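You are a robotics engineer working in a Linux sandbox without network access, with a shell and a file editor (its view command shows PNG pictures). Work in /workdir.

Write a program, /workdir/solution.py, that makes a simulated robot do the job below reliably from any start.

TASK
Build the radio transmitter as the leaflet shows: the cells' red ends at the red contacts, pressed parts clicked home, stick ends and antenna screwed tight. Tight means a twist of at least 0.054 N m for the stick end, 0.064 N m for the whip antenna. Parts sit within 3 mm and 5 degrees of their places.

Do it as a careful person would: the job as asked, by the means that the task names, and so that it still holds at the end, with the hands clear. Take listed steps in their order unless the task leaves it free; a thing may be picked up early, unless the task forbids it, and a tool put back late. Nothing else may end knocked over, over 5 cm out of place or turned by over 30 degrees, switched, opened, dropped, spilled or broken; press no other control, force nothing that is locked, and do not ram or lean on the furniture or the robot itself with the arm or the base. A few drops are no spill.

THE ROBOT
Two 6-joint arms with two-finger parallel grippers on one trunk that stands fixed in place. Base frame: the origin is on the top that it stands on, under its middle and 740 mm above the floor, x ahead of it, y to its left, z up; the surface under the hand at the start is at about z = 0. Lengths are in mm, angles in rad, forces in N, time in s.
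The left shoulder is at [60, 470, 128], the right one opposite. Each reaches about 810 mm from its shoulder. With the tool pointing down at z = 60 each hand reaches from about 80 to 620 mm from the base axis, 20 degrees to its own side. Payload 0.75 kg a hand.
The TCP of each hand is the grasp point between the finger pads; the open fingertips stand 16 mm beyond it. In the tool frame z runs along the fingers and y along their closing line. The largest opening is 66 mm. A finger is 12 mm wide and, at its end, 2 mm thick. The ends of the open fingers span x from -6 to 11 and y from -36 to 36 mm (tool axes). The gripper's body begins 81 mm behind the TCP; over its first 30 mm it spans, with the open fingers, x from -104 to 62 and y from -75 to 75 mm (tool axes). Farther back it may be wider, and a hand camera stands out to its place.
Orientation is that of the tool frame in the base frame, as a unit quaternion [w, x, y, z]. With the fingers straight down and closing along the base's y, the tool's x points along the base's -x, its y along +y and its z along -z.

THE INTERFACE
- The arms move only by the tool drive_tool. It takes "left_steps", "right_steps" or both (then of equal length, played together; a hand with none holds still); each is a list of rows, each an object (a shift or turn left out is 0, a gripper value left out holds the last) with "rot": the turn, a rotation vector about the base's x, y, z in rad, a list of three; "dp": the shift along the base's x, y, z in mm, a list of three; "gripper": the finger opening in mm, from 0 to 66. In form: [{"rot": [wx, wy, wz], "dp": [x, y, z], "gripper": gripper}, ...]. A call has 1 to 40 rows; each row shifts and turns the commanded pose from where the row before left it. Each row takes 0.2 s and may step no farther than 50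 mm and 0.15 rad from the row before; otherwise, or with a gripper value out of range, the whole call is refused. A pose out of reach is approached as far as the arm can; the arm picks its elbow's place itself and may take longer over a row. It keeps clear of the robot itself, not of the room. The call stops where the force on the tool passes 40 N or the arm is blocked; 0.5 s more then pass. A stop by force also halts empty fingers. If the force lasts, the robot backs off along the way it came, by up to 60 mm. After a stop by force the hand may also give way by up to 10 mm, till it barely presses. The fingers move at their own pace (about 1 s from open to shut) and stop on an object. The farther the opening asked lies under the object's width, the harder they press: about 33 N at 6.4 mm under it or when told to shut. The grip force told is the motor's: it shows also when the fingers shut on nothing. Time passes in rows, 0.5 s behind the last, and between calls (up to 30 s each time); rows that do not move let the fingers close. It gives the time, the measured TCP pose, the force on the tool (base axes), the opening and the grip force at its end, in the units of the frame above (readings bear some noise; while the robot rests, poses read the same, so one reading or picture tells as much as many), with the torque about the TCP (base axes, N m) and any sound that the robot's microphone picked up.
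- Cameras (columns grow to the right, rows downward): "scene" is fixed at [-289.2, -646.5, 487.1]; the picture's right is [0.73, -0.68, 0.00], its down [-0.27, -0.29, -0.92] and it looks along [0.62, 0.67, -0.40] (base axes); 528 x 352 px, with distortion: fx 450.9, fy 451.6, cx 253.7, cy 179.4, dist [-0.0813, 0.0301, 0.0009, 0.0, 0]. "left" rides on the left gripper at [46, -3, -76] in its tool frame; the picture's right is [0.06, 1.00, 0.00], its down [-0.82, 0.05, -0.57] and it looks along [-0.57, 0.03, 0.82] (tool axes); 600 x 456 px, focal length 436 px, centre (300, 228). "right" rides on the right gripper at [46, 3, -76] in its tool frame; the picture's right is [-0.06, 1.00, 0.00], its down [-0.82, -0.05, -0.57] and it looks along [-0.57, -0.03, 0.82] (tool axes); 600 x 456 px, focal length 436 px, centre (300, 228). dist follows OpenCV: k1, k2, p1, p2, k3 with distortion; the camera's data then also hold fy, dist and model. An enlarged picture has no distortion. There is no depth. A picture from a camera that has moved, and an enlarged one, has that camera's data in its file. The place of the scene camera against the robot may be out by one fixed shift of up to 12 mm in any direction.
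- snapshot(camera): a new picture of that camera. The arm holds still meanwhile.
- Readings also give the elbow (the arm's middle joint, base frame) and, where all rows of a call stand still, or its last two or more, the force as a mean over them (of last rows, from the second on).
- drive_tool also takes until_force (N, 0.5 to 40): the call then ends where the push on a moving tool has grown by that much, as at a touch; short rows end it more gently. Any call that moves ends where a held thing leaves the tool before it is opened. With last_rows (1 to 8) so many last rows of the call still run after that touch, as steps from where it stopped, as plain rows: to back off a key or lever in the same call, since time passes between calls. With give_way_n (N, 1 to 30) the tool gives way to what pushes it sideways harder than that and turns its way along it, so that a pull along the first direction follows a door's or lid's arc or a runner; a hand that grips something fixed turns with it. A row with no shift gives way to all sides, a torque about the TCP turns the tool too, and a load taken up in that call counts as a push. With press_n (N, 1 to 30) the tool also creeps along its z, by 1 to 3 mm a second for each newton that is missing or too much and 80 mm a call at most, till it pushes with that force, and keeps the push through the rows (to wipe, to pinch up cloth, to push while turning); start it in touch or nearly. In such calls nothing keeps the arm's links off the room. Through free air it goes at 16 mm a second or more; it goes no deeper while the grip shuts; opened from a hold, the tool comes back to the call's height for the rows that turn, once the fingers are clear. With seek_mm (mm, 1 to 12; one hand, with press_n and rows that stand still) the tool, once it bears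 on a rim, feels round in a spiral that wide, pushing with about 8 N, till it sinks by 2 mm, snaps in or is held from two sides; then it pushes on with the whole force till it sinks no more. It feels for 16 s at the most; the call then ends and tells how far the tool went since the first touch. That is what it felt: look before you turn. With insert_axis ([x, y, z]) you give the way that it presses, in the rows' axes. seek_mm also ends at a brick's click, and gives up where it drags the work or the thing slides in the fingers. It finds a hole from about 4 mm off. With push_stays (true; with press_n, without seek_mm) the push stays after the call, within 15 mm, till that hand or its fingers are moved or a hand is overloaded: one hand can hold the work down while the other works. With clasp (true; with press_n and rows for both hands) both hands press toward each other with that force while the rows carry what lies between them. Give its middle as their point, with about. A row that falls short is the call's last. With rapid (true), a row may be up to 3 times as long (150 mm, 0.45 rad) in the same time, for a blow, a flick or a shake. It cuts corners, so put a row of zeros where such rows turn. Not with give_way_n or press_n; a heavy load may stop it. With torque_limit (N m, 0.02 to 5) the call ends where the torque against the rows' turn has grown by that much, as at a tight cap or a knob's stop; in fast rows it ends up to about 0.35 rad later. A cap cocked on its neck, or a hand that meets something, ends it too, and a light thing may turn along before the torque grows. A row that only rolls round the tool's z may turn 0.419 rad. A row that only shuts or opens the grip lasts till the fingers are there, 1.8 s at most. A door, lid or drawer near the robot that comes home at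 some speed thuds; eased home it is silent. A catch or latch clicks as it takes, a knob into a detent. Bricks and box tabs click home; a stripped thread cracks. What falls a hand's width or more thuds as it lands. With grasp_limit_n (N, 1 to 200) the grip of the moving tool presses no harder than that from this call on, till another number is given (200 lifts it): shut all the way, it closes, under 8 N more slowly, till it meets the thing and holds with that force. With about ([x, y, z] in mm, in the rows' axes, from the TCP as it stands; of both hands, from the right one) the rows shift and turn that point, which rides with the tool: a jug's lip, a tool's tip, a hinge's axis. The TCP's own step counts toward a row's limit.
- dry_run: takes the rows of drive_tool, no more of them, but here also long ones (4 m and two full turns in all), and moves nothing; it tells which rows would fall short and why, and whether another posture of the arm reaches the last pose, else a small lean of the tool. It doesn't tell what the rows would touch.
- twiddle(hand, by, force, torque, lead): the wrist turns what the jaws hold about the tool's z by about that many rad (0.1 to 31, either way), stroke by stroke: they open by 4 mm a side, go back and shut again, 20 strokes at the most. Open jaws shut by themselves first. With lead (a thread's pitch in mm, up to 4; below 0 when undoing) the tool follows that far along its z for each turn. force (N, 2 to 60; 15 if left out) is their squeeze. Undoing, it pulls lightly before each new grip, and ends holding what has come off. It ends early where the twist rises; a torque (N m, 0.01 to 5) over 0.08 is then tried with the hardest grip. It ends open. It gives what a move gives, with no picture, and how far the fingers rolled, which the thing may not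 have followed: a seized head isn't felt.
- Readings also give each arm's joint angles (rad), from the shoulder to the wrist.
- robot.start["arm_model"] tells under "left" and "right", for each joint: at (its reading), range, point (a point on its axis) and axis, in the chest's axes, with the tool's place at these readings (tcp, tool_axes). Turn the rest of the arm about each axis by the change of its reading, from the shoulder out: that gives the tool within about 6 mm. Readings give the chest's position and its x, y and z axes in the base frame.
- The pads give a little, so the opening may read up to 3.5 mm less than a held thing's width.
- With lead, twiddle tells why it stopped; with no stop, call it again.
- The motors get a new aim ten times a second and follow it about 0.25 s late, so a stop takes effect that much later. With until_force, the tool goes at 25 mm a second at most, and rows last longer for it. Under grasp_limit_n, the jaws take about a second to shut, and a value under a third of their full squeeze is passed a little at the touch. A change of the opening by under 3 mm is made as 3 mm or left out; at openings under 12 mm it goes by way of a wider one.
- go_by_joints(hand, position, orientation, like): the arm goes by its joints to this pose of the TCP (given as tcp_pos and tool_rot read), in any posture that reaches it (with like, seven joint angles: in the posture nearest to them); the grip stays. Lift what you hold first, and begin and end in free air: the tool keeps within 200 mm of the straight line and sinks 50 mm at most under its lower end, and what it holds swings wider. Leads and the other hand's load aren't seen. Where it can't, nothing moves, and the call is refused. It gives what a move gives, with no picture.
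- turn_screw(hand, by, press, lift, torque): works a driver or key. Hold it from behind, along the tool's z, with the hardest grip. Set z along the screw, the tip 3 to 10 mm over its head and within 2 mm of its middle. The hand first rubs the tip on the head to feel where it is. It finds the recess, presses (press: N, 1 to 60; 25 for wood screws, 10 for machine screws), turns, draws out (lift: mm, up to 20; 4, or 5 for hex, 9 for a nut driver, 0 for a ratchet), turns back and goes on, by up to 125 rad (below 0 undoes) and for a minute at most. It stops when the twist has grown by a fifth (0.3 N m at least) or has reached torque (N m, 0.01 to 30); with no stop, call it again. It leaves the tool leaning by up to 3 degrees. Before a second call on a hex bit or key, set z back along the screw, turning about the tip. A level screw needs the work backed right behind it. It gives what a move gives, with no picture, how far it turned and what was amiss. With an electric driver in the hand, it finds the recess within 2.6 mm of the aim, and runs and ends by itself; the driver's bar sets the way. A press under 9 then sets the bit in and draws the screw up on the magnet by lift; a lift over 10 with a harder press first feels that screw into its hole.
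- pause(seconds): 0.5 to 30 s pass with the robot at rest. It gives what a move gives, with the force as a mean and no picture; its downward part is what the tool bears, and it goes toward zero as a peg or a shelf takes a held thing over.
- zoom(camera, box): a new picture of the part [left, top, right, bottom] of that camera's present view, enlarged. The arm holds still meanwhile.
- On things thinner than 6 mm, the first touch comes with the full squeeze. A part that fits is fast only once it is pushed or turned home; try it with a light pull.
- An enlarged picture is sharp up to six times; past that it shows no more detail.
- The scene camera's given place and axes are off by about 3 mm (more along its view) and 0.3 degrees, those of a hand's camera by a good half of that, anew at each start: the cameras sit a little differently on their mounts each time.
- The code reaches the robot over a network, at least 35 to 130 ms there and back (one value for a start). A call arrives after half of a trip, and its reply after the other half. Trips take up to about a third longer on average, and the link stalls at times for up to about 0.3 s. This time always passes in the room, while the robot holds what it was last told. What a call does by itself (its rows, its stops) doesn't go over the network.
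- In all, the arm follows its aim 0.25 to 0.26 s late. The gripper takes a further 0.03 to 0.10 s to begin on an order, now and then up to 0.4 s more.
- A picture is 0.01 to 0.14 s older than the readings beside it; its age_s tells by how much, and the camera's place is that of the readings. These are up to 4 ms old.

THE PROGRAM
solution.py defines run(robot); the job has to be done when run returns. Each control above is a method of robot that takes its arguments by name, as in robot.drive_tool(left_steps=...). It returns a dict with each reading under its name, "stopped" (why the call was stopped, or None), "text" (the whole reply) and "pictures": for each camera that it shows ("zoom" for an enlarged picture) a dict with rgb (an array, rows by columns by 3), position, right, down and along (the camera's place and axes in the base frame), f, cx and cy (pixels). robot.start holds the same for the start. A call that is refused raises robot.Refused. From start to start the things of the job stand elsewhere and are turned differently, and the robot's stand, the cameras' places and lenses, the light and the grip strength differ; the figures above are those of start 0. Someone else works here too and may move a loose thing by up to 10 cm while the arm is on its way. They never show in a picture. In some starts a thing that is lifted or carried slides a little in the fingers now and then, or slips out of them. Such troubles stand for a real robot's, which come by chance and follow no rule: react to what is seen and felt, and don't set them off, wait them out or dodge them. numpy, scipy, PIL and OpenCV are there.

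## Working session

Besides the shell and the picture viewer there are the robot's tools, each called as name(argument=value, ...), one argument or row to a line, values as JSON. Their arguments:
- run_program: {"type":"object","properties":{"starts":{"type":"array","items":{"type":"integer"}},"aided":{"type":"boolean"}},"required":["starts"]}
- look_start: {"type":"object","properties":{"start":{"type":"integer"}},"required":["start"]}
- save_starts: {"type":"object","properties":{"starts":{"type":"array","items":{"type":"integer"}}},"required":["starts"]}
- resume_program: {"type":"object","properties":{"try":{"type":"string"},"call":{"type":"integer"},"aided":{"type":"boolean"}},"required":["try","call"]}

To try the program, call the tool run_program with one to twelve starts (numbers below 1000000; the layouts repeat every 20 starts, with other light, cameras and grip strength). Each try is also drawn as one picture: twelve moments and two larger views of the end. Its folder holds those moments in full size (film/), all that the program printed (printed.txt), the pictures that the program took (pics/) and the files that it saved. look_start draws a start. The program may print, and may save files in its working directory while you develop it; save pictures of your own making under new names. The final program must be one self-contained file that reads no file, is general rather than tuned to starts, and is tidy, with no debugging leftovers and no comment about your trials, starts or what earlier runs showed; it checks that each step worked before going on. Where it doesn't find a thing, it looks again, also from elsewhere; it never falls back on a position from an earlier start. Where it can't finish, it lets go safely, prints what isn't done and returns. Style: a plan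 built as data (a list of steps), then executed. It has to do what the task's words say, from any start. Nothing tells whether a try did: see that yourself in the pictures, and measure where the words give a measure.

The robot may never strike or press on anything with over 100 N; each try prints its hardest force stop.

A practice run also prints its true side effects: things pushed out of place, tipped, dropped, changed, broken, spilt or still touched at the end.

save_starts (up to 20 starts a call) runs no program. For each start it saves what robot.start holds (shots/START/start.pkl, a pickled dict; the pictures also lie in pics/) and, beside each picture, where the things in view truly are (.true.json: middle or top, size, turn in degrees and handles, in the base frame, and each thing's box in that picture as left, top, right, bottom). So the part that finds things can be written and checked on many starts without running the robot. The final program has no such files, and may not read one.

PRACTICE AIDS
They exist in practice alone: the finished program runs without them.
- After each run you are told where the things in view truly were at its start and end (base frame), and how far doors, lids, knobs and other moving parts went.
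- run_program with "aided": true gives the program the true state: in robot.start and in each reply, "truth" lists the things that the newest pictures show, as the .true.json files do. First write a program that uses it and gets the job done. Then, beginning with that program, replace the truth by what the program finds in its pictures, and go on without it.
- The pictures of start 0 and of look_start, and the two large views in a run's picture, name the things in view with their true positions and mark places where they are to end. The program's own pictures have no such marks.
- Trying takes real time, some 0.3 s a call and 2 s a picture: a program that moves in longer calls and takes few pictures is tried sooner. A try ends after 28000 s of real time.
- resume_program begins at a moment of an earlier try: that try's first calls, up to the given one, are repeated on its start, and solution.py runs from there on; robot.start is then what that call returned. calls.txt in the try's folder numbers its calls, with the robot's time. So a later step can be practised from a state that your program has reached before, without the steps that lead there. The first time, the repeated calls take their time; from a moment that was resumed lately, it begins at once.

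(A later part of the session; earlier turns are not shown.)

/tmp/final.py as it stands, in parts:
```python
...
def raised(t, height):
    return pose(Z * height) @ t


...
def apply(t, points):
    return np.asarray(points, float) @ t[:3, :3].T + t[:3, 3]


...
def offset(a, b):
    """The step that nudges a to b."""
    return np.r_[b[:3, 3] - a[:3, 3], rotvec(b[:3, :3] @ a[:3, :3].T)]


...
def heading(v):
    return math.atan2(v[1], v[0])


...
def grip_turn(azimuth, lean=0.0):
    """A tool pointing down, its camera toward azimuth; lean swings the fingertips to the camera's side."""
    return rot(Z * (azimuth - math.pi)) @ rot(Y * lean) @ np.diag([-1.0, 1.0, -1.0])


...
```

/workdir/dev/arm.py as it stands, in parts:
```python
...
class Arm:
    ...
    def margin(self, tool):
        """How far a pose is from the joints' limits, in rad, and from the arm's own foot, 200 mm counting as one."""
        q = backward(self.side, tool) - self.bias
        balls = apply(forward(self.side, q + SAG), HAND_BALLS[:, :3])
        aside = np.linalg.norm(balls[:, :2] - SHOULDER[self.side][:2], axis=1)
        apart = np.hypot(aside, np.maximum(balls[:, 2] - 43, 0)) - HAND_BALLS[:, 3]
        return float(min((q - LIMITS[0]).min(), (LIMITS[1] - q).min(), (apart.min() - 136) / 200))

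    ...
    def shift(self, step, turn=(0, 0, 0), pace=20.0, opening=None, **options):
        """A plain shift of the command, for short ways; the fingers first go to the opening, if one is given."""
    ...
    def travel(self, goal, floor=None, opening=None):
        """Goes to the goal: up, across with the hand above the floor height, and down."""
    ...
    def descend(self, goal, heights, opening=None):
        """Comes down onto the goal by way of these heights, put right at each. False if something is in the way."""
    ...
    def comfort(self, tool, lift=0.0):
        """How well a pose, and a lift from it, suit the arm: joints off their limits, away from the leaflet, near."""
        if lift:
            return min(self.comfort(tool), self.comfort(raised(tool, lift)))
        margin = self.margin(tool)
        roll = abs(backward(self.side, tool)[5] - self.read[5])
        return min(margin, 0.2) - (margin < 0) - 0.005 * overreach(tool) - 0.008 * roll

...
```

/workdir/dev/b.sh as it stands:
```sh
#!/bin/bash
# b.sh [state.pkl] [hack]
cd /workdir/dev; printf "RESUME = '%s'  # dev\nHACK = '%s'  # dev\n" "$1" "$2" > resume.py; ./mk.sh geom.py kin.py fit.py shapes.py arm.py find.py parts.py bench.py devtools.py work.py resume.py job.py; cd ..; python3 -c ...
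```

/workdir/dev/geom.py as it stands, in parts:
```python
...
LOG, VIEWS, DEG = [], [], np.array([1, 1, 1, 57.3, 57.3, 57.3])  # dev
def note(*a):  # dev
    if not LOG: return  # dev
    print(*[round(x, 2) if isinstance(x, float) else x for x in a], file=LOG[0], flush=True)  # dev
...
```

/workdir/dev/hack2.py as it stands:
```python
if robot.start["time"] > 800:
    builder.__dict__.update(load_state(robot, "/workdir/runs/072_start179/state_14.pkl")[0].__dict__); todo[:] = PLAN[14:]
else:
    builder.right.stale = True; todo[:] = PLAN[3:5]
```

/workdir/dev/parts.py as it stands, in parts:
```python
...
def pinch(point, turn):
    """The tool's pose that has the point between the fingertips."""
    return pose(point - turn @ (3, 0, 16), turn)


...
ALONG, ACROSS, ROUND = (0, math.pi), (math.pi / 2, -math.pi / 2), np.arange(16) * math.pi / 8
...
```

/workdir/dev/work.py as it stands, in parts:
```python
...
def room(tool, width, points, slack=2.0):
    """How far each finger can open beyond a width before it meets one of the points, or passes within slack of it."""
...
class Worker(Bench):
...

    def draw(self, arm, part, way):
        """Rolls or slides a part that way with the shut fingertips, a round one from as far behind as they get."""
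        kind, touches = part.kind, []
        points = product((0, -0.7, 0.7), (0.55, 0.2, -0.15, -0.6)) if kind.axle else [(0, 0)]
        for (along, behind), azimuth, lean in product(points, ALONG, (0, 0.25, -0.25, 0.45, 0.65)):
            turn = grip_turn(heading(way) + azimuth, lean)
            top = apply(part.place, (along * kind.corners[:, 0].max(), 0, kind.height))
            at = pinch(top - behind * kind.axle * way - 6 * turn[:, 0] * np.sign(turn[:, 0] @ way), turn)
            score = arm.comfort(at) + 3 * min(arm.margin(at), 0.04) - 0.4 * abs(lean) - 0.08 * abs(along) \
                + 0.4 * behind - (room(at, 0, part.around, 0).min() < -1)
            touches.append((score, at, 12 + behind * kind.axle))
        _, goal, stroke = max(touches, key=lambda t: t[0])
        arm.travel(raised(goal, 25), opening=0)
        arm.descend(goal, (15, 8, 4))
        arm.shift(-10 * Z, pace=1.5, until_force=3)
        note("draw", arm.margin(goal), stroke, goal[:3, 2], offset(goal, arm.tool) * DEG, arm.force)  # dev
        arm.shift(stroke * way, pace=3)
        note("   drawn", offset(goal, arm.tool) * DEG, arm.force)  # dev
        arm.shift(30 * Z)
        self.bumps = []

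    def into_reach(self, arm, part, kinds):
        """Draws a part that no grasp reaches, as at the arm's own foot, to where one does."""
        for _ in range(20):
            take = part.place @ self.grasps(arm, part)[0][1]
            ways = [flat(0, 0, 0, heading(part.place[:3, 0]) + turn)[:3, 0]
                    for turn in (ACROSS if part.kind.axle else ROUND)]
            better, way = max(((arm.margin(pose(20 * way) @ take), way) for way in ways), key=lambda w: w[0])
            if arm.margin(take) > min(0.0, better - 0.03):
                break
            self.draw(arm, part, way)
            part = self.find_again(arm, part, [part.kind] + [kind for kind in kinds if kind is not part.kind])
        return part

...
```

```bash
cd /workdir/runs/073_start184; sed -n 1,30p rows.txt | cut -c1-260; cat ../../dev/kin.py; cat ../../dev/dry2.py
```

```text
1 line 104 right 5 dp [ -2.05 -58.68  77.89] rot [ -6.34  27.43 -32.5 ] {'rapid': True} -> [221.7, -426.4, 121.5] [-5.9, -0.7, -1.4] [0.103, -0.058, 0.0, 2.192, 0.136, 1.723, 0.593] 155.3
2 line 162 right 2 dp [ 0.  0. -0.] rot [-0.  0. -0.] {'rapid': False} -> [221.8, -426.3, 121.6] [-4.0, -0.5, -1.5] [0.103, -0.058, 0.0, 2.192, 0.136, 1.724, 0.593] 156.3
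3 line 162 right 11 dp [ 19.66 435.77  89.09] rot [  9.42 -14.36  -2.55] {'rapid': False} -> [240.9, 11.3, 207.7] [-6.2, -10.9, -4.6] [1.014, 0.579, 0.0, 0.878, 0.534, 1.709, 1.614] 159.1
5 line 263 right 7 dp [-37.23 -96.   -24.31] rot [  2.3   -1.99 -28.45] {'rapid': False} -> [206.4, -85.5, 181.0] [4.6, 5.9, 1.3] [0.986, 0.023, 0.0, 1.794, 0.52, 1.131, 1.808] 161.7
7 line 263 right 5 dp [174.74   2.16  -3.15] rot [  0.63  -0.33 -31.14] {'rapid': False} -> [380.7, -91.1, 177.8] [-6.0, -4.6, -1.1] [0.719, 0.229, 0.0, 1.531, 0.442, 1.038, 2.103] 163.4
9 line 263 right 5 dp [   7.15 -140.62    8.08] rot [  1.24  -1.55 -29.14] {'rapid': False} -> [387.7, -226.0, 185.0] [7.2, 2.6, 1.5] [0.522, -0.122, 0.0, 1.958, 0.335, 0.829, 2.4] 165.0
11 line 263 right 5 dp [-179.6    -0.31   -6.37] rot [-1.34  1.02 30.15] {'rapid': False} -> [209.0, -228.4, 182.4] [3.5, 3.9, 0.8] [0.777, -0.506, 0.0, 2.295, 0.422, 0.977, 2.14] 166.7
13 line 263 right 6 dp [  30.72 -147.51   -3.02] rot [ -0.48   1.26 -30.47] {'rapid': False} -> [238.8, -373.2, 184.4] [3.1, 2.0, 2.5] [0.093, -0.801, 0.0, 2.447, 0.445, 1.187, 2.049] 168.6
15 line 263 right 5 dp [163.65   2.17  -2.74] rot [0.2  0.9  0.33] {'rapid': False} -> [399.7, -371.2, 175.6] [-5.8, -0.3, -2.3] [0.042, -0.185, 0.0, 2.042, 0.51, 1.051, 1.901] 170.2
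17 line 371 right 8 dp [-236.82  -78.64  -15.37] rot [-4.72 15.49 89.09] {'rapid': True} -> [166.4, -450.1, 166.3] [4.2, 0.6, 2.0] [-0.084, -0.463, 0.0, 2.328, 0.148, 1.813, 0.426] 176.2
19 line 537 right 4 dp [ 24.62 -12.55 -69.31] rot [ 1.04  6.55 30.77] {'rapid': True} -> [190.8, -463.0, 99.0] [0.6, 0.0, 3.4] [0.101, -0.155, 0.0, 2.36, -0.031, 1.604, 0.094] 177.9
20 line 537 right 3 dp [ -1.31   1.14 -48.82] rot [ 1.17 -0.39  0.97] {'rapid': False} -> [188.8, -460.7, 49.9] [1.0, -0.4, 3.4] [0.113, -0.031, 0.0, 2.436, -0.028, 1.396, 0.082] 179.1
21 line 537 right 1 dp [ 0.34 -1.89 -9.41] rot [0. 0. 0.] {} -> [188.9, -462.1, 40.4] [1.2, 0.2, 3.2] [0.11, -0.003, 0.0, 2.449, -0.031, 1.356, 0.079] 179.9
22 line 604 right 1 dp [ 0.4  -0.54 -6.94] rot [0. 0. 0.] {} -> [190.1, -463.0, 33.0] [1.4, 0.9, 3.6] [0.106, 0.023, 0.0, 2.45, -0.035, 1.326, 0.077] 180.7
23 line 670 right 1 dp [-0.99  0.57 -3.65] rot [0. 0. 0.] {} -> [189.9, -463.1, 28.8] [1.9, 0.0, 1.8] [0.105, 0.038, 0.0, 2.454, -0.035, 1.309, 0.077] 181.4
24 line 736 right 7 dp [  0.   0. -10.] rot [0. 0. 0.] {'until_force': 3} -> [189.9, -463.1, 28.3] [3.7, 0.9, 2.9] [0.105, 0.038, 0.0, 2.456, -0.035, 1.307, 0.077] 182.7
25 line 983 right 5 dp [11.67 -0.06 -3.93] rot [0. 0. 0.] {} -> [196.6, -462.9, 25.9] [-3.6, -0.2, 6.5] [0.101, 0.07, 0.0, 2.429, -0.037, 1.309, 0.075] 184.2
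26 line 1047 right 2 dp [ 0.  0. 30.] rot [0. 0. 0.] {} -> [194.5, -463.2, 51.3] [-0.6, 0.2, -5.2] [0.103, -0.005, 0.0, 2.409, -0.037, 1.419, 0.072] 185.2
27 line 1047 right 3 dp [-1.48 -0.34 48.79] rot [-0.77 -0.13 -0.95] {'rapid': False} -> [193.3, -463.7, 102.4] [1.0, 0.8, -4.2] [0.101, -0.143, 0.0, 2.34, -0.035, 1.625, 0.073] 186.4
28 line 1047 right 3 dp [-31.66   9.73  61.13] rot [-0.16 -4.59 -1.22] {'rapid': False} -> [164.3, -455.1, 164.1] [0.6, -0.6, -4.2] [0.152, -0.412, 0.0, 2.314, -0.005, 1.838, 0.15] 187.8
30 line 1213 right 3 dp [ 28.1  -10.12 -68.97] rot [0.15 4.84 1.  ] {'rapid': False} -> [199.5, -465.1, 97.4] [0.6, 0.2, 2.6] [0.091, -0.127, 0.0, 2.335, -0.038, 1.599, 0.077] 189.3
31 line 1213 right 3 dp [ -6.5    3.26 -47.12] rot [ 0.89 -0.31  0.77] {'rapid': False} -> [190.8, -461.2, 49.9] [1.6, -0.1, 3.0] [0.105, -0.033, 0.0, 2.433, -0.024, 1.395, 0.079] 190.5
32 line 1213 right 1 dp [ 1.8  -2.08 -9.45] rot [0. 0. 0.] {} -> [192.2, -461.0, 41.4] [1.5, 1.4, 3.5] [0.105, -0.002, 0.0, 2.436, -0.024, 1.36, 0.077] 191.3
33 line 1281 right 1 dp [ 0.26 -2.14 -7.91] rot [0. 0. 0.] {} -> [192.7, -463.4, 34.0] [1.2, 0.9, 2.8] [0.094, 0.021, 0.0, 2.443, -0.03, 1.328, 0.072] 192.1
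34 line 1347 right 1 dp [-0.34  0.45 -4.45] rot [0. 0. 0.] {} -> [191.3, -463.4, 29.6] [1.4, 0.0, 3.1] [0.094, 0.033, 0.0, 2.452, -0.03, 1.309, 0.072] 192.8
35 line 1413 right 7 dp [  0.   0. -10.] rot [0. 0. 0.] {'until_force': 3} -> [190.8, -463.4, 29.5] [-0.3, -0.9, 3.9] [0.094, 0.035, 0.0, 2.452, -0.03, 1.311, 0.072] 193.8
36 line 1663 right 5 dp [11.67 -0.06 -3.93] rot [0. 0. 0.] {} -> [199.9, -463.4, 26.3] [-1.5, 0.9, 6.8] [0.091, 0.072, 0.0, 2.421, -0.031, 1.311, 0.072] 195.4
37 line 1727 right 2 dp [ 0.  0. 30.] rot [0. 0. 0.] {} -> [196.7, -463.8, 51.4] [-0.5, 0.6, -4.2] [0.091, -0.005, 0.0, 2.403, -0.031, 1.417, 0.068] 196.4
38 line 1727 right 3 dp [-1.46 -0.32 48.58] rot [-0.76 -0.12 -0.94] {'rapid': False} -> [197.5, -464.3, 98.8] [-0.2, 0.4, -3.7] [0.089, -0.124, 0.0, 2.334, -0.033, 1.611, 0.073] 197.6
39 line 1727 right 3 dp [-32.41  10.    64.74] rot [-0.34 -4.43 -0.5 ] {'rapid': False} -> [164.5, -454.8, 163.5] [0.2, -0.2, -6.0] [0.154, -0.407, 0.0, 2.314, -0.005, 1.838, 0.147] 198.8
from geom import *

# ---------------------------------------------------------------- the arms' geometry

SHOULDER = {"left": np.array([60.0, 470.0, 128.0]), "right": np.array([60.0, -470.0, 128.0])}
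UPPER_ARM, FOREARM, HAND = np.array([60.0, 0.0, 300.0]), 300.0, 199.7
LIMITS = np.array([[-1.335, -1.7, 0.42, -3.0, 0.12, -3.05], [1.335, 1.17, 3.05, 3.0, 2.15, 3.05]])
TOOL = rot(Y * math.pi / 2)


def chain(side, q):
    """The tool's pose, and each joint's axis and a point on it."""
    turn, point = np.eye(3), SHOULDER[side]
    axes, points = [], []
    for axis, angle, link in zip((Z, Y, Y, X, Y, X), q - (0, 0, math.pi / 2, 0, 0, 0),
                                 (0 * X, UPPER_ARM, FOREARM * X, 0 * X, 0 * X, HAND * X)):
        axes.append(turn @ axis)
        points.append(point)
        i, j = (1, 2) if axis is X else (2, 0) if axis is Y else (0, 1)
        step = np.eye(3)
        step[i, i] = step[j, j] = math.cos(angle)
        step[j, i], step[i, j] = math.sin(angle), -math.sin(angle)
        turn = turn @ step
        point = point + turn @ link
    return pose(point, turn @ TOOL), np.array(axes), np.array(points)


def forward(side, q):
    return chain(side, q)[0]


def jacobian(side, q):
    tool, axes, points = chain(side, q)
    return np.c_[np.cross(axes, tool[:3, 3] - points), axes].T


def backward(side, tool):
    """Joint angles for a tool pose; beyond the reach the arm comes out straight."""
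    wrist = tool[:3, 3] - HAND * tool[:3, 2] - SHOULDER[side]
    waist, span, upper = heading(wrist), norm(wrist), norm(UPPER_ARM)
    crank = math.atan2(UPPER_ARM[0], UPPER_ARM[2])
    bend = math.acos(np.clip((span ** 2 - upper ** 2 - FOREARM ** 2) / (2 * upper * FOREARM), -1, 1))
    lift = math.atan2(norm(wrist[:2]), wrist[2]) - crank \
        - math.atan2(FOREARM * math.sin(bend), upper + FOREARM * math.cos(bend))
    m = (rot(Z * waist) @ rot(Y * (lift + bend + crank - math.pi / 2))).T @ tool[:3, :3] @ TOOL.T
    return np.array([waist, lift, bend + crank, math.atan2(m[1, 0], -m[2, 0]),
                     math.acos(np.clip(m[0, 0], -1, 1)), math.atan2(m[0, 1], m[0, 2])])


def grip_turn(azimuth, lean=0.0):
    """A tool pointing down, its camera toward azimuth; lean swings the fingertips to the camera's side."""
    return rot(Z * (azimuth - math.pi)) @ rot(Y * lean) @ np.diag([-1.0, 1.0, -1.0])
import re
def run(robot):
    arm = Arm(robot, "right"); out = []
    for hd in (0.0, 0.8, 1.2):
        u = np.array([math.cos(hd), math.sin(hd), 0])
        arm.move(pose(SHOULDER["right"] + 300 * u, grip_turn(hd + math.pi)))
        for z in (15, 60, 130):
            for az in range(-3, 4):
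                for lean in (-0.25, 0, 0.25, 0.6):
                    goal = pose(SHOULDER["right"] * (1, 1, 0) + 300 * u + z * Z, grip_turn(hd + math.pi + az * 0.95, lean))
                    if arm.margin(goal) < 0: continue
                    step = offset(arm.tool, goal)
                    rows = [{"dp": list(step[:3]), "rot": list(step[3:])}] + [{"dp": list(-8 * u)}] * 24
                    try: text = robot.dry_run(right_steps=rows)["text"]
                    except robot.Refused as e: text = "refused " + str(e)
                    out.append((goal, u, az, lean, text))
    pickle.dump(out, open("dry.pkl", "wb"))
```

```bash
cd /workdir/dev; python3 - <<'EOF'
s=open('work.py').read()
a=s.index('    def draw(self, arm, part, way):'); b=s.index('    def into_reach(')
new='''    def draw(self, arm, part, way):
        """Draws a part that way with the shut fingertips. A round one is rolled under them if they can't get behind."""
        kind, touches, leans = part.kind, [], (0, 0.25, -0.25, 0.45, 0.65)
        for along, azimuth, lean in product((0, -0.7, 0.7) if kind.axle else [0], ALONG, leans):
            turn = grip_turn(heading(way) + azimuth, lean)
            edge = turn[:, 0] * np.sign(turn[:, 0] @ way)
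            top = apply(part.place, (along * kind.corners[:, 0].max(), 0, kind.height))
            raking = 0.4, top - 0.4 * kind.axle * way - 6 * edge, 16 * way
            rolling = 0.0, top - kind.axle * (Z + turn[:, 2]), 6.5 * (way + edge)
            for merit, point, stroke in [raking, rolling] if kind.axle else [raking]:
                at = pinch(point, turn)
                score = merit + arm.comfort(at) + 40 * min(arm.margin(at), 0.04) - 0.4 * abs(lean) \\
                    - 0.08 * abs(along) - (room(at, 0, part.around, 0).min() < -1)
                touches.append((score, at, stroke))
        _, goal, stroke = max(touches, key=lambda t: t[0])
        arm.travel(raised(goal, 25), opening=0)
        arm.descend(goal, (15, 8, 4))
        arm.shift(-10 * Z, pace=1.5, until_force=3)
        note("draw", arm.margin(goal), stroke, goal[:3, 2], offset(goal, arm.tool) * DEG, arm.force)  # dev
        arm.shift(stroke, pace=3)
        note("   drawn", offset(goal, arm.tool) * DEG, arm.force)  # dev
        arm.shift(30 * Z)
        self.bumps = []

'''
open('work.py','w').write(s[:a]+new+s[b:])
EOF
./b.sh /workdir/runs/072_start184/state_3.pkl 'exec(open("/workdir/dev/hack2.py").read())'
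```

```text
(no output)
```

resume_program(
  try="072_start184",
  call=109,
)

```text
start 184: the program ran to its end; ended at 368 s after 203 calls; force stops 0; side effects: none; picture: runs/075_start184/film.png
truly, at the start (base frame, mm): transmitter case middle [346.0, 99.0, 22.0], turned -88.0 degrees; red gimbal middle [377.0, -127.0, 28.0], turned 87.0 degrees; blue gimbal middle [402.0, -213.0, 28.0], turned -93.0 degrees; face plate middle [398.0, 345.0, 19.0], turned -86.0 degrees; screen middle [274.0, 374.0, 12.0], turned -119.0 degrees; radio module middle [290.0, 288.0, 14.0], turned -86.0 degrees; stick end middle [298.0, -106.0, 11.0], turned -2.0 degrees; trim knob middle [285.0, -162.0, 13.0], turned -40.0 degrees; round cell middle [144.0, -122.0, 9.0], turned -113.0 degrees; stick end middle [359.0, -200.0, 11.0], turned 85.0 degrees; trim knob middle [423.0, -153.0, 13.0], turned 73.0 degrees; round cell middle [222.0, -363.0, 9.0], turned -180.0 degrees; whip antenna middle [399.0, -279.0, 40.0], turned -93.0 degrees; gimbal tray middle [333.0, -196.0, 8.0], turned -93.0 degrees; transmitter leaflet middle [620.0, 109.0, 133.0], turned -90.0 degrees; face plate tray middle [362.0, 343.0, 7.0], turned -86.0 degrees
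truly, at the end (base frame, mm): transmitter case middle [245.0, -6.0, 22.0], turned 178.0 degrees; red gimbal middle [377.0, -127.0, 28.0], turned 87.0 degrees; blue gimbal middle [402.0, -213.0, 28.0], turned -93.0 degrees; face plate middle [398.0, 345.0, 19.0], turned -86.0 degrees; screen middle [274.0, 374.0, 12.0], turned -119.0 degrees; radio module middle [290.0, 288.0, 14.0], turned -86.0 degrees; stick end middle [298.0, -106.0, 11.0], turned -2.0 degrees; trim knob middle [285.0, -162.0, 13.0], turned -40.0 degrees; round cell middle [204.0, 34.0, 19.0], turned 178.0 degrees; stick end middle [359.0, -200.0, 11.0], turned 85.0 degrees; trim knob middle [423.0, -153.0, 13.0], turned 73.0 degrees; round cell middle [288.0, 31.0, 20.0], turned 177.0 degrees; whip antenna middle [399.0, -279.0, 40.0], turned -93.0 degrees; face plate tray middle [362.0, 343.0, 7.0], turned -86.0 degrees; gimbal tray middle [333.0, -196.0, 8.0], turned -93.0 degrees
first cell: the cell has moved
the transmitter is built
```

```bash
cd /workdir/runs/075_start184; grep -E "^inspect|^draw|drawn|TROUBLE|choose|gripped|reach" log.txt | cut -c1-200 | head -80
```

```text
inspect cell 9 [ 222.91 -354.41    3.  ] [1.   0.09 1.   0.94 0.05 0.93] 1.0 141 [ 222.09 -358.4    -1.98] [   0.14    0.   -179.5 ]
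choose 0.33 17.7 [-0.87 -0.   18.76] [0.97 0.   0.25] [1. 0. 0.] pick alone 0.32
TROUBLE first cell the cell has moved 
inspect cell 9 [ 173.17 -447.62    3.  ] [0.96 0.09 0.96 0.89 0.04 0.9 ] 0.96 107 [ 171.26 -449.33   -1.55] [  0.06   0.06 -90.28]
draw 0.05 [11.67 -0.05 -3.93] [-0.61  0.   -0.8 ] [-0.68 -0.    3.8  -0.09 -0.06 -0.22] [0.8 0.9 3.6]
   drawn [ 6.51 -0.13  1.43 -0.17  0.29 -0.3 ] [-4.2  0.7  4.6]
inspect cell 9 [ 171.26 -449.34    0.  ] [0.97 0.06 0.33 0.93 0.04 0.27] 0.97 139 [ 177.07 -449.5    -1.1 ] [  0.07   0.07 -90.18]
draw 0.07 [11.67 -0.04 -3.93] [-0.61  0.   -0.8 ] [-0.42  0.29  3.33 -0.37 -0.18 -0.03] [-1.  -0.5  2.9]
   drawn [ 8.25  0.56  0.4  -0.44  0.1  -0.06] [-3.4 -0.3  5.5]
inspect cell 9 [ 177.07 -449.52    0.  ] [ 1.    0.    0.94  0.9  -0.    0.88] 1.0 143 [ 176.11 -448.97   -0.76] [  0.07   0.07 -90.23]
draw 0.07 [11.67 -0.05 -3.93] [-0.61  0.   -0.8 ] [-0.63  0.36  3.63 -0.28  0.27 -0.11] [ 0.  -0.4  0. ]
   drawn [ 7.08  0.63  0.73 -0.33  0.58 -0.18] [-2.  -0.7 10.5]
inspect cell 9 [ 176.11 -448.98    0.  ] [1.   0.05 0.55 0.94 0.04 0.88] 1.0 145 [ 182.44 -448.89   -1.12] [  0.08   0.08 -90.08]
draw 0.04 [16.   -0.02  0.  ] [-0.61  0.   -0.8 ] [-1.15 -1.36 -4.38 -0.55  0.43 -0.4 ] [ 2.7  0.  -0.7]
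   drawn [10.86 -0.92 -4.55 -0.55  0.59 -0.36] [-5.4 -0.2  0.9]
inspect cell 9 [ 182.44 -448.91    0.  ] [ 1.    0.    0.    0.94 -0.   -0.  ] 1.0 78 [ 217.92 -448.77   -0.89] [  0.03   0.03 -90.06]
choose -0.92 17.7 [-0.87 -0.   18.76] [0.97 0.   0.25] [1. 0. 0.] pick alone -0.01
gripped 16.8 17.7 [ 0.4 -0.1  3.3]
inspect cell 9 [ 383.52 -430.7     0.  ] [0.98 0.03 0.98 0.93 0.01 0.94] 0.98 110 [ 383.12 -427.63   -0.49] [ -0.09   0.   179.64]
choose 0.35 17.7 [ 3. -0. 20.] [1. 0. 0.] [1. 0. 0.] pick alone 0.36
gripped 16.8 17.7 [2.6 0.3 4.2]
inspect cell 9 [ 173.17 -447.62    3.  ] [ 0. -0.  0.  0.  0.  0. -0. -0.] 0.0 1 [ 172.76 -448.3     3.03] [   0.      0.   -124.45]
inspect cell 9 [ 146.91 -120.55    3.  ] [0.99 0.13 0.99 0.93 0.07 0.93] 0.99 136 [ 143.81 -118.35   -1.61] [   0.09    0.06 -112.35]
choose -0.96 17.7 [-0.87 -0.   18.76] [0.97 0.   0.25] [1. 0. 0.] pick alone 0.05
gripped 16.8 17.7 [0.1 0.5 4.5]
inspect cell 9 [ 151.02 -216.19    0.  ] [0.97 0.03 0.98 0.92 0.01 0.92] 0.98 107 [ 151.07 -217.19   -1.68] [ -0.06   0.   179.75]
choose 0.25 17.7 [-0.87 -0.   18.76] [0.97 0.   0.25] [1. 0. 0.] pick alone 0.31
gripped 16.8 17.7 [0.6 1.  5.4]
```

resume_program(
  try="072_start179",
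  call=766,
)

```text
start 179: the program ran to its end; ended at 1105 s after 167 calls; force stops 0; side effects: none; picture: runs/076_start179/film.png
truly, at the start (base frame, mm): transmitter case middle [375.0, -8.0, 22.0], turned 164.0 degrees; red gimbal middle [415.0, -196.0, 28.0], turned -85.0 degrees; blue gimbal middle [422.0, -275.0, 28.0], turned -85.0 degrees; face plate middle [373.0, 226.0, 19.0], turned -99.0 degrees; screen middle [267.0, 288.0, 12.0], turned -99.0 degrees; radio module middle [254.0, 194.0, 14.0], turned -99.0 degrees; stick end middle [362.0, -194.0, 11.0], turned -101.0 degrees; trim knob middle [336.0, -302.0, 13.0], turned -35.0 degrees; round cell middle [240.0, -194.0, 18.0], turned 130.0 degrees; stick end middle [341.0, -225.0, 11.0], turned -55.0 degrees; trim knob middle [467.0, -352.0, 13.0], turned 163.0 degrees; round cell middle [272.0, -424.0, 9.0], turned -175.0 degrees; whip antenna middle [427.0, -341.0, 40.0], turned -85.0 degrees; face plate tray middle [337.0, 231.0, 7.0], turned -99.0 degrees; gimbal tray middle [351.0, -267.0, 8.0], turned -85.0 degrees; transmitter leaflet middle [606.0, -78.0, 133.0], turned -89.0 degrees
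truly, at the end (base frame, mm): transmitter case middle [253.0, -24.0, 22.0], turned -178.0 degrees; red gimbal middle [304.0, -42.0, 28.0], turned -179.0 degrees; blue gimbal middle [204.0, -45.0, 28.0], turned 91.0 degrees; face plate middle [253.0, -24.0, 36.0], turned -179.0 degrees; screen middle [252.0, 12.0, 39.0], turned 1.0 degrees; stick end middle [304.0, -42.0, 52.0], turned -45.0 degrees; trim knob middle [181.0, -80.0, 43.0], turned 54.0 degrees; stick end middle [204.0, -45.0, 52.0], turned -66.0 degrees; trim knob middle [329.0, -75.0, 43.0], turned -157.0 degrees; whip antenna middle [255.0, -78.0, 71.0], turned 108.0 degrees; gimbal tray middle [350.0, -268.0, 8.0], turned -85.0 degrees; face plate tray middle [337.0, 231.0, 7.0], turned -99.0 degrees
whip antenna: the whip antenna can't be made out between the fingers
the transmitter is built
```

```bash
cd /workdir/runs/076_start179; grep -v -E "^   (down|twist|press)|pic " log.txt | cut -c1-220 | head -90
```

```text
===== whip antenna real 0 cpu 0 sim 0 MB 296
STATE 14 call 0
candidates 0.0 [(np.float64(0.6), 0.0, array([ 428., -342.])), (np.float64(0.59), 7.65, array([ 433., -354.])), (np.float64(0.49), 7.65, array([ 467., -334.]))]
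inspect whip antenna 0.0 [ 428.35 -341.7     3.  ] [0.99 0.18 0.04 0.31 0.99 0.93 0.31 0.02 0.25 0.93] 0.99 81 [ 428.63 -340.92    2.98] [ -5.32 -16.66   0.79]
   painted [0.99 0.98]
choose 0.18 15.3 [-2.77  1.15 19.5 ] [ 0.92 -0.38  0.  ] [ 0.38 -0.92  0.  ] pick alone 0.11
hover [7. 7.] 0.82 98 [-0.18 -0.42  1.26  0.5   0.15 -1.32] [ 428.46 -341.33    4.24] [ -5.01 -16.45  -0.59]
gripped 12.6 15.3 [-4.6 -3.5  8. ]
in hand 0.37 23 [ 0.87  1.21 -0.62 -1.8   8.41  0.13] [ 3.51  1.29 19.46] 12.6
TROUBLE whip antenna the whip antenna can't be made out between the fingers 
spot 0.53 [ 366. -342.    0.]
   SAID right stopped in row 7 (right hand): the force on the tool changed by as much as was asked; the commanded pose now lies on the row's line, as far along as t
set down [ 0.62  0.51  2.02  0.01 -0.1   0.16] [ 0.4 -0.6  2.1] stopped in row 7 (right hand): the force on the tool changed by as much as was asked; the commanded pose now lies on the row's line, as far along as the too
case? right 0.6 0.92 203 [253.99 -22.97   0.36] -178.5
candidates 0.0 [(np.float64(0.62), 0.0, array([ 358., -349.])), (np.float64(0.69), 7.65, array([ 346., -364.]))]
inspect whip antenna 7.65 [ 345.62 -364.49    3.  ] [ 0.81  0.16  0.05  0.    0.81  0.74  0.29  0.04 -0.    0.79] 0.81 74 [ 345.81 -362.58    3.53] [-0.    0.   44.92]
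   painted [0.99 1.  ]
lean grasp -4.66 0.16
spot 1.04 [ 384. -450.    0.]
hover [4.34 7.  ] 0.72 98 [-0.13 -0.51  1.87 -0.12  0.12  0.09] [ 345.68 -363.09    5.4 ] [-0.07  0.17 45.01]
gripped 9.6 11 [4.9 1.7 6.3]
   SAID right stopped in row 9 (right hand): the force on the tool changed by as much as was asked; the commanded pose now lies on the row's line, as far along as t
set down [ 0.47 -0.06 -0.95 -0.11 -0.15  0.16] [ 1.2 -0.3  1.7] stopped in row 9 (right hand): the force on the tool changed by as much as was asked; the commanded pose now lies on the row's line, as far along as the too
inspect whip antenna 7.65 [ 384.51 -450.08    0.  ] [0.96 0.39 0.08 0.01 0.98 0.93 0.33 0.03 0.03 0.92] 0.98 104 [ 383.97 -450.88   -2.3 ] [  0.01  -0.01 112.52]
   painted [0.99 0.85]
lean grasp 16.0 0.19
spot 1.07 [ 389.41 -455.41   25.  ]
hover [7. 7.] 0.86 111 [ 0.14  0.36  0.05 -0.   -0.   -0.05] [ 384.1  -450.52   -2.25] [  0.01  -0.01 112.47]
gripped 9.2 11 [-2.   0.1  8.7]
   SAID right stopped in row 9 (right hand): the force on the tool changed by as much as was asked; the commanded pose now lies on the row's line, as far along as t
set down [ 1.21 -0.41  0.91 -0.56  0.01  0.79] [ 1.5  0.3 -0.2] stopped in row 9 (right hand): the force on the tool changed by as much as was asked; the commanded pose now lies on the row's line, as far along as the too
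inspect whip antenna 0.0 [ 385.31 -450.42    0.  ] [ 0.79  0.    0.03  0.01  0.88  0.7  -0.    0.01 -0.    0.77] 0.88 44 [ 383.06 -449.06   -1.97] [ -0.07   0.46 -88.31]
   painted [0.98 0.93]
choose 0.43 15.3 [ 2.77 -1.15 19.5 ] [-0.92  0.38  0.  ] [-0.71  0.71  0.  ] pick alone 0.35
hover [7. 7.] 0.9 108 [ 0.3  -1.08  1.31  0.02 -0.45  5.12] [ 383.36 -450.13   -0.66] [  0.28   0.11 -83.2 ]
gripped 13.7 15.3 [ 0.3 -0.3  3.9]
in hand 0.95 116 [ 0.47  0.61 -0.44  0.06  0.53  0.  ] [ 3.62  0.6  18.13] 13.7
sight [0.8] 244 [ 0.79  0.18 -0.43  0.02  0.01  0.17]
in hand 0.9 111 [-0.04  0.11 -0.07 -0.09 -0.21 -0.06] [ 3.58  0.71 18.06] 13.7
sight [0.79] 190 [-0.01 -0.16  0.11  0.07  0.02 -0.03]
   aim [  0.54   0.17 -12.91   0.27   0.28   0.  ]
pressed 2.15 []
sight [0.84] 160 [-0.41  0.21 -0.28  0.06 -0.02 -0.23]
set 0.97 148 [-0.27  0.42  0.56 -0.66 -0.17  0.25]
sight [0.82] 138 [ 0.11 -0.47  0.3  -0.07 -0.05 -0.04]
regrip 13.3 [ 0.12  0.58  2.92  1.65 -1.06  0.57]
sight [0.77] 133 [-0.21  0.05  0.14 -0.05 -0.05  0.01]
regrip 13.3 [-0.11 -0.01 -0.78  0.13 -0.15  0.71]
sight [0.76] 131 [ 0.16  0.18 -0.05 -0.04 -0.04  0.01]
regrip 13.3 [ 0.1  -0.1  -0.73  1.25 -0.86  0.42]
sight [0.8] 133 [-0.1  -0.31 -0.   -0.05 -0.05  0.06]
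regrip 13.3 [ 0.17 -0.13 -0.52  1.35 -0.74  0.43]
   SAID right stopped in row 4 (right hand): the torque grew by the amount asked; the commanded pose is now the measured one
   SAID right stopped in row 3 (right hand): the torque grew by the amount asked; the commanded pose is now the measured one
   after 
sight [0.84] 250 [ 0.09  0.22 -0.35 -0.02  0.03 -0.03]
set 0.94 145 [-0.56 -0.48 -0.11  0.17 -0.6  -0.  ]
===== clear real 295 cpu 16 sim 1099.7 MB 413
STATE 15 call 164
===== end real 298 cpu 16 sim 1105.4
```

```bash
cd /workdir/dev; mkdir -p old8; cp *.py old8/; python3 final.py /tmp/final.py && cp /tmp/final.py /workdir/solution.py; cp /tmp/final.py old3/final_077.py; awk 'length>120' /workdir/solution.py; grep -n -i -E "HACK|RESUME|# dev|note\(|open\(|pickle|imwrite|truth" /workdir/solution.py; wc /workdir/solution.py; python3 -c "import ast;ast.parse(open('/workdir/solution.py').read())"; sed -n 1,40p /workdir/solution.py
```

```text
unused local spots score
undefined set()
2102 lines
  2102  13929 110109 /workdir/solution.py
"""Builds the radio transmitter.

Shapes of the kit's parts are matched to the hand cameras' pictures. Each arm first calibrates its joints and its camera
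on the case. Then the steps of PLAN, at the end of this file, are carried out in their order: a part is found, picked
up, measured between the fingers, brought to its seat, pressed, laid or screwed in, and checked by sound and by sight.
A step that goes wrong is taken up again from what is seen then.
"""
import math
from itertools import pairwise, product

import cv2
import numpy as np
from scipy.spatial import ConvexHull
from scipy.spatial.transform import Rotation


# ---------------------------------------------------------------- poses

X, Y, Z = np.eye(3)


def rot(vector):
    return Rotation.from_rotvec(np.asarray(vector, float)).as_matrix()


def rotvec(matrix):
    return Rotation.from_matrix(matrix).as_rotvec()


def pose(position=(0, 0, 0), turn=None):
    out = np.eye(4)
    out[:3, 3] = position
    if turn is not None:
        out[:3, :3] = turn
    return out


def flat(x, y, z=0.0, yaw=0.0):
    return pose((x, y, z), rot(Z * yaw))
```

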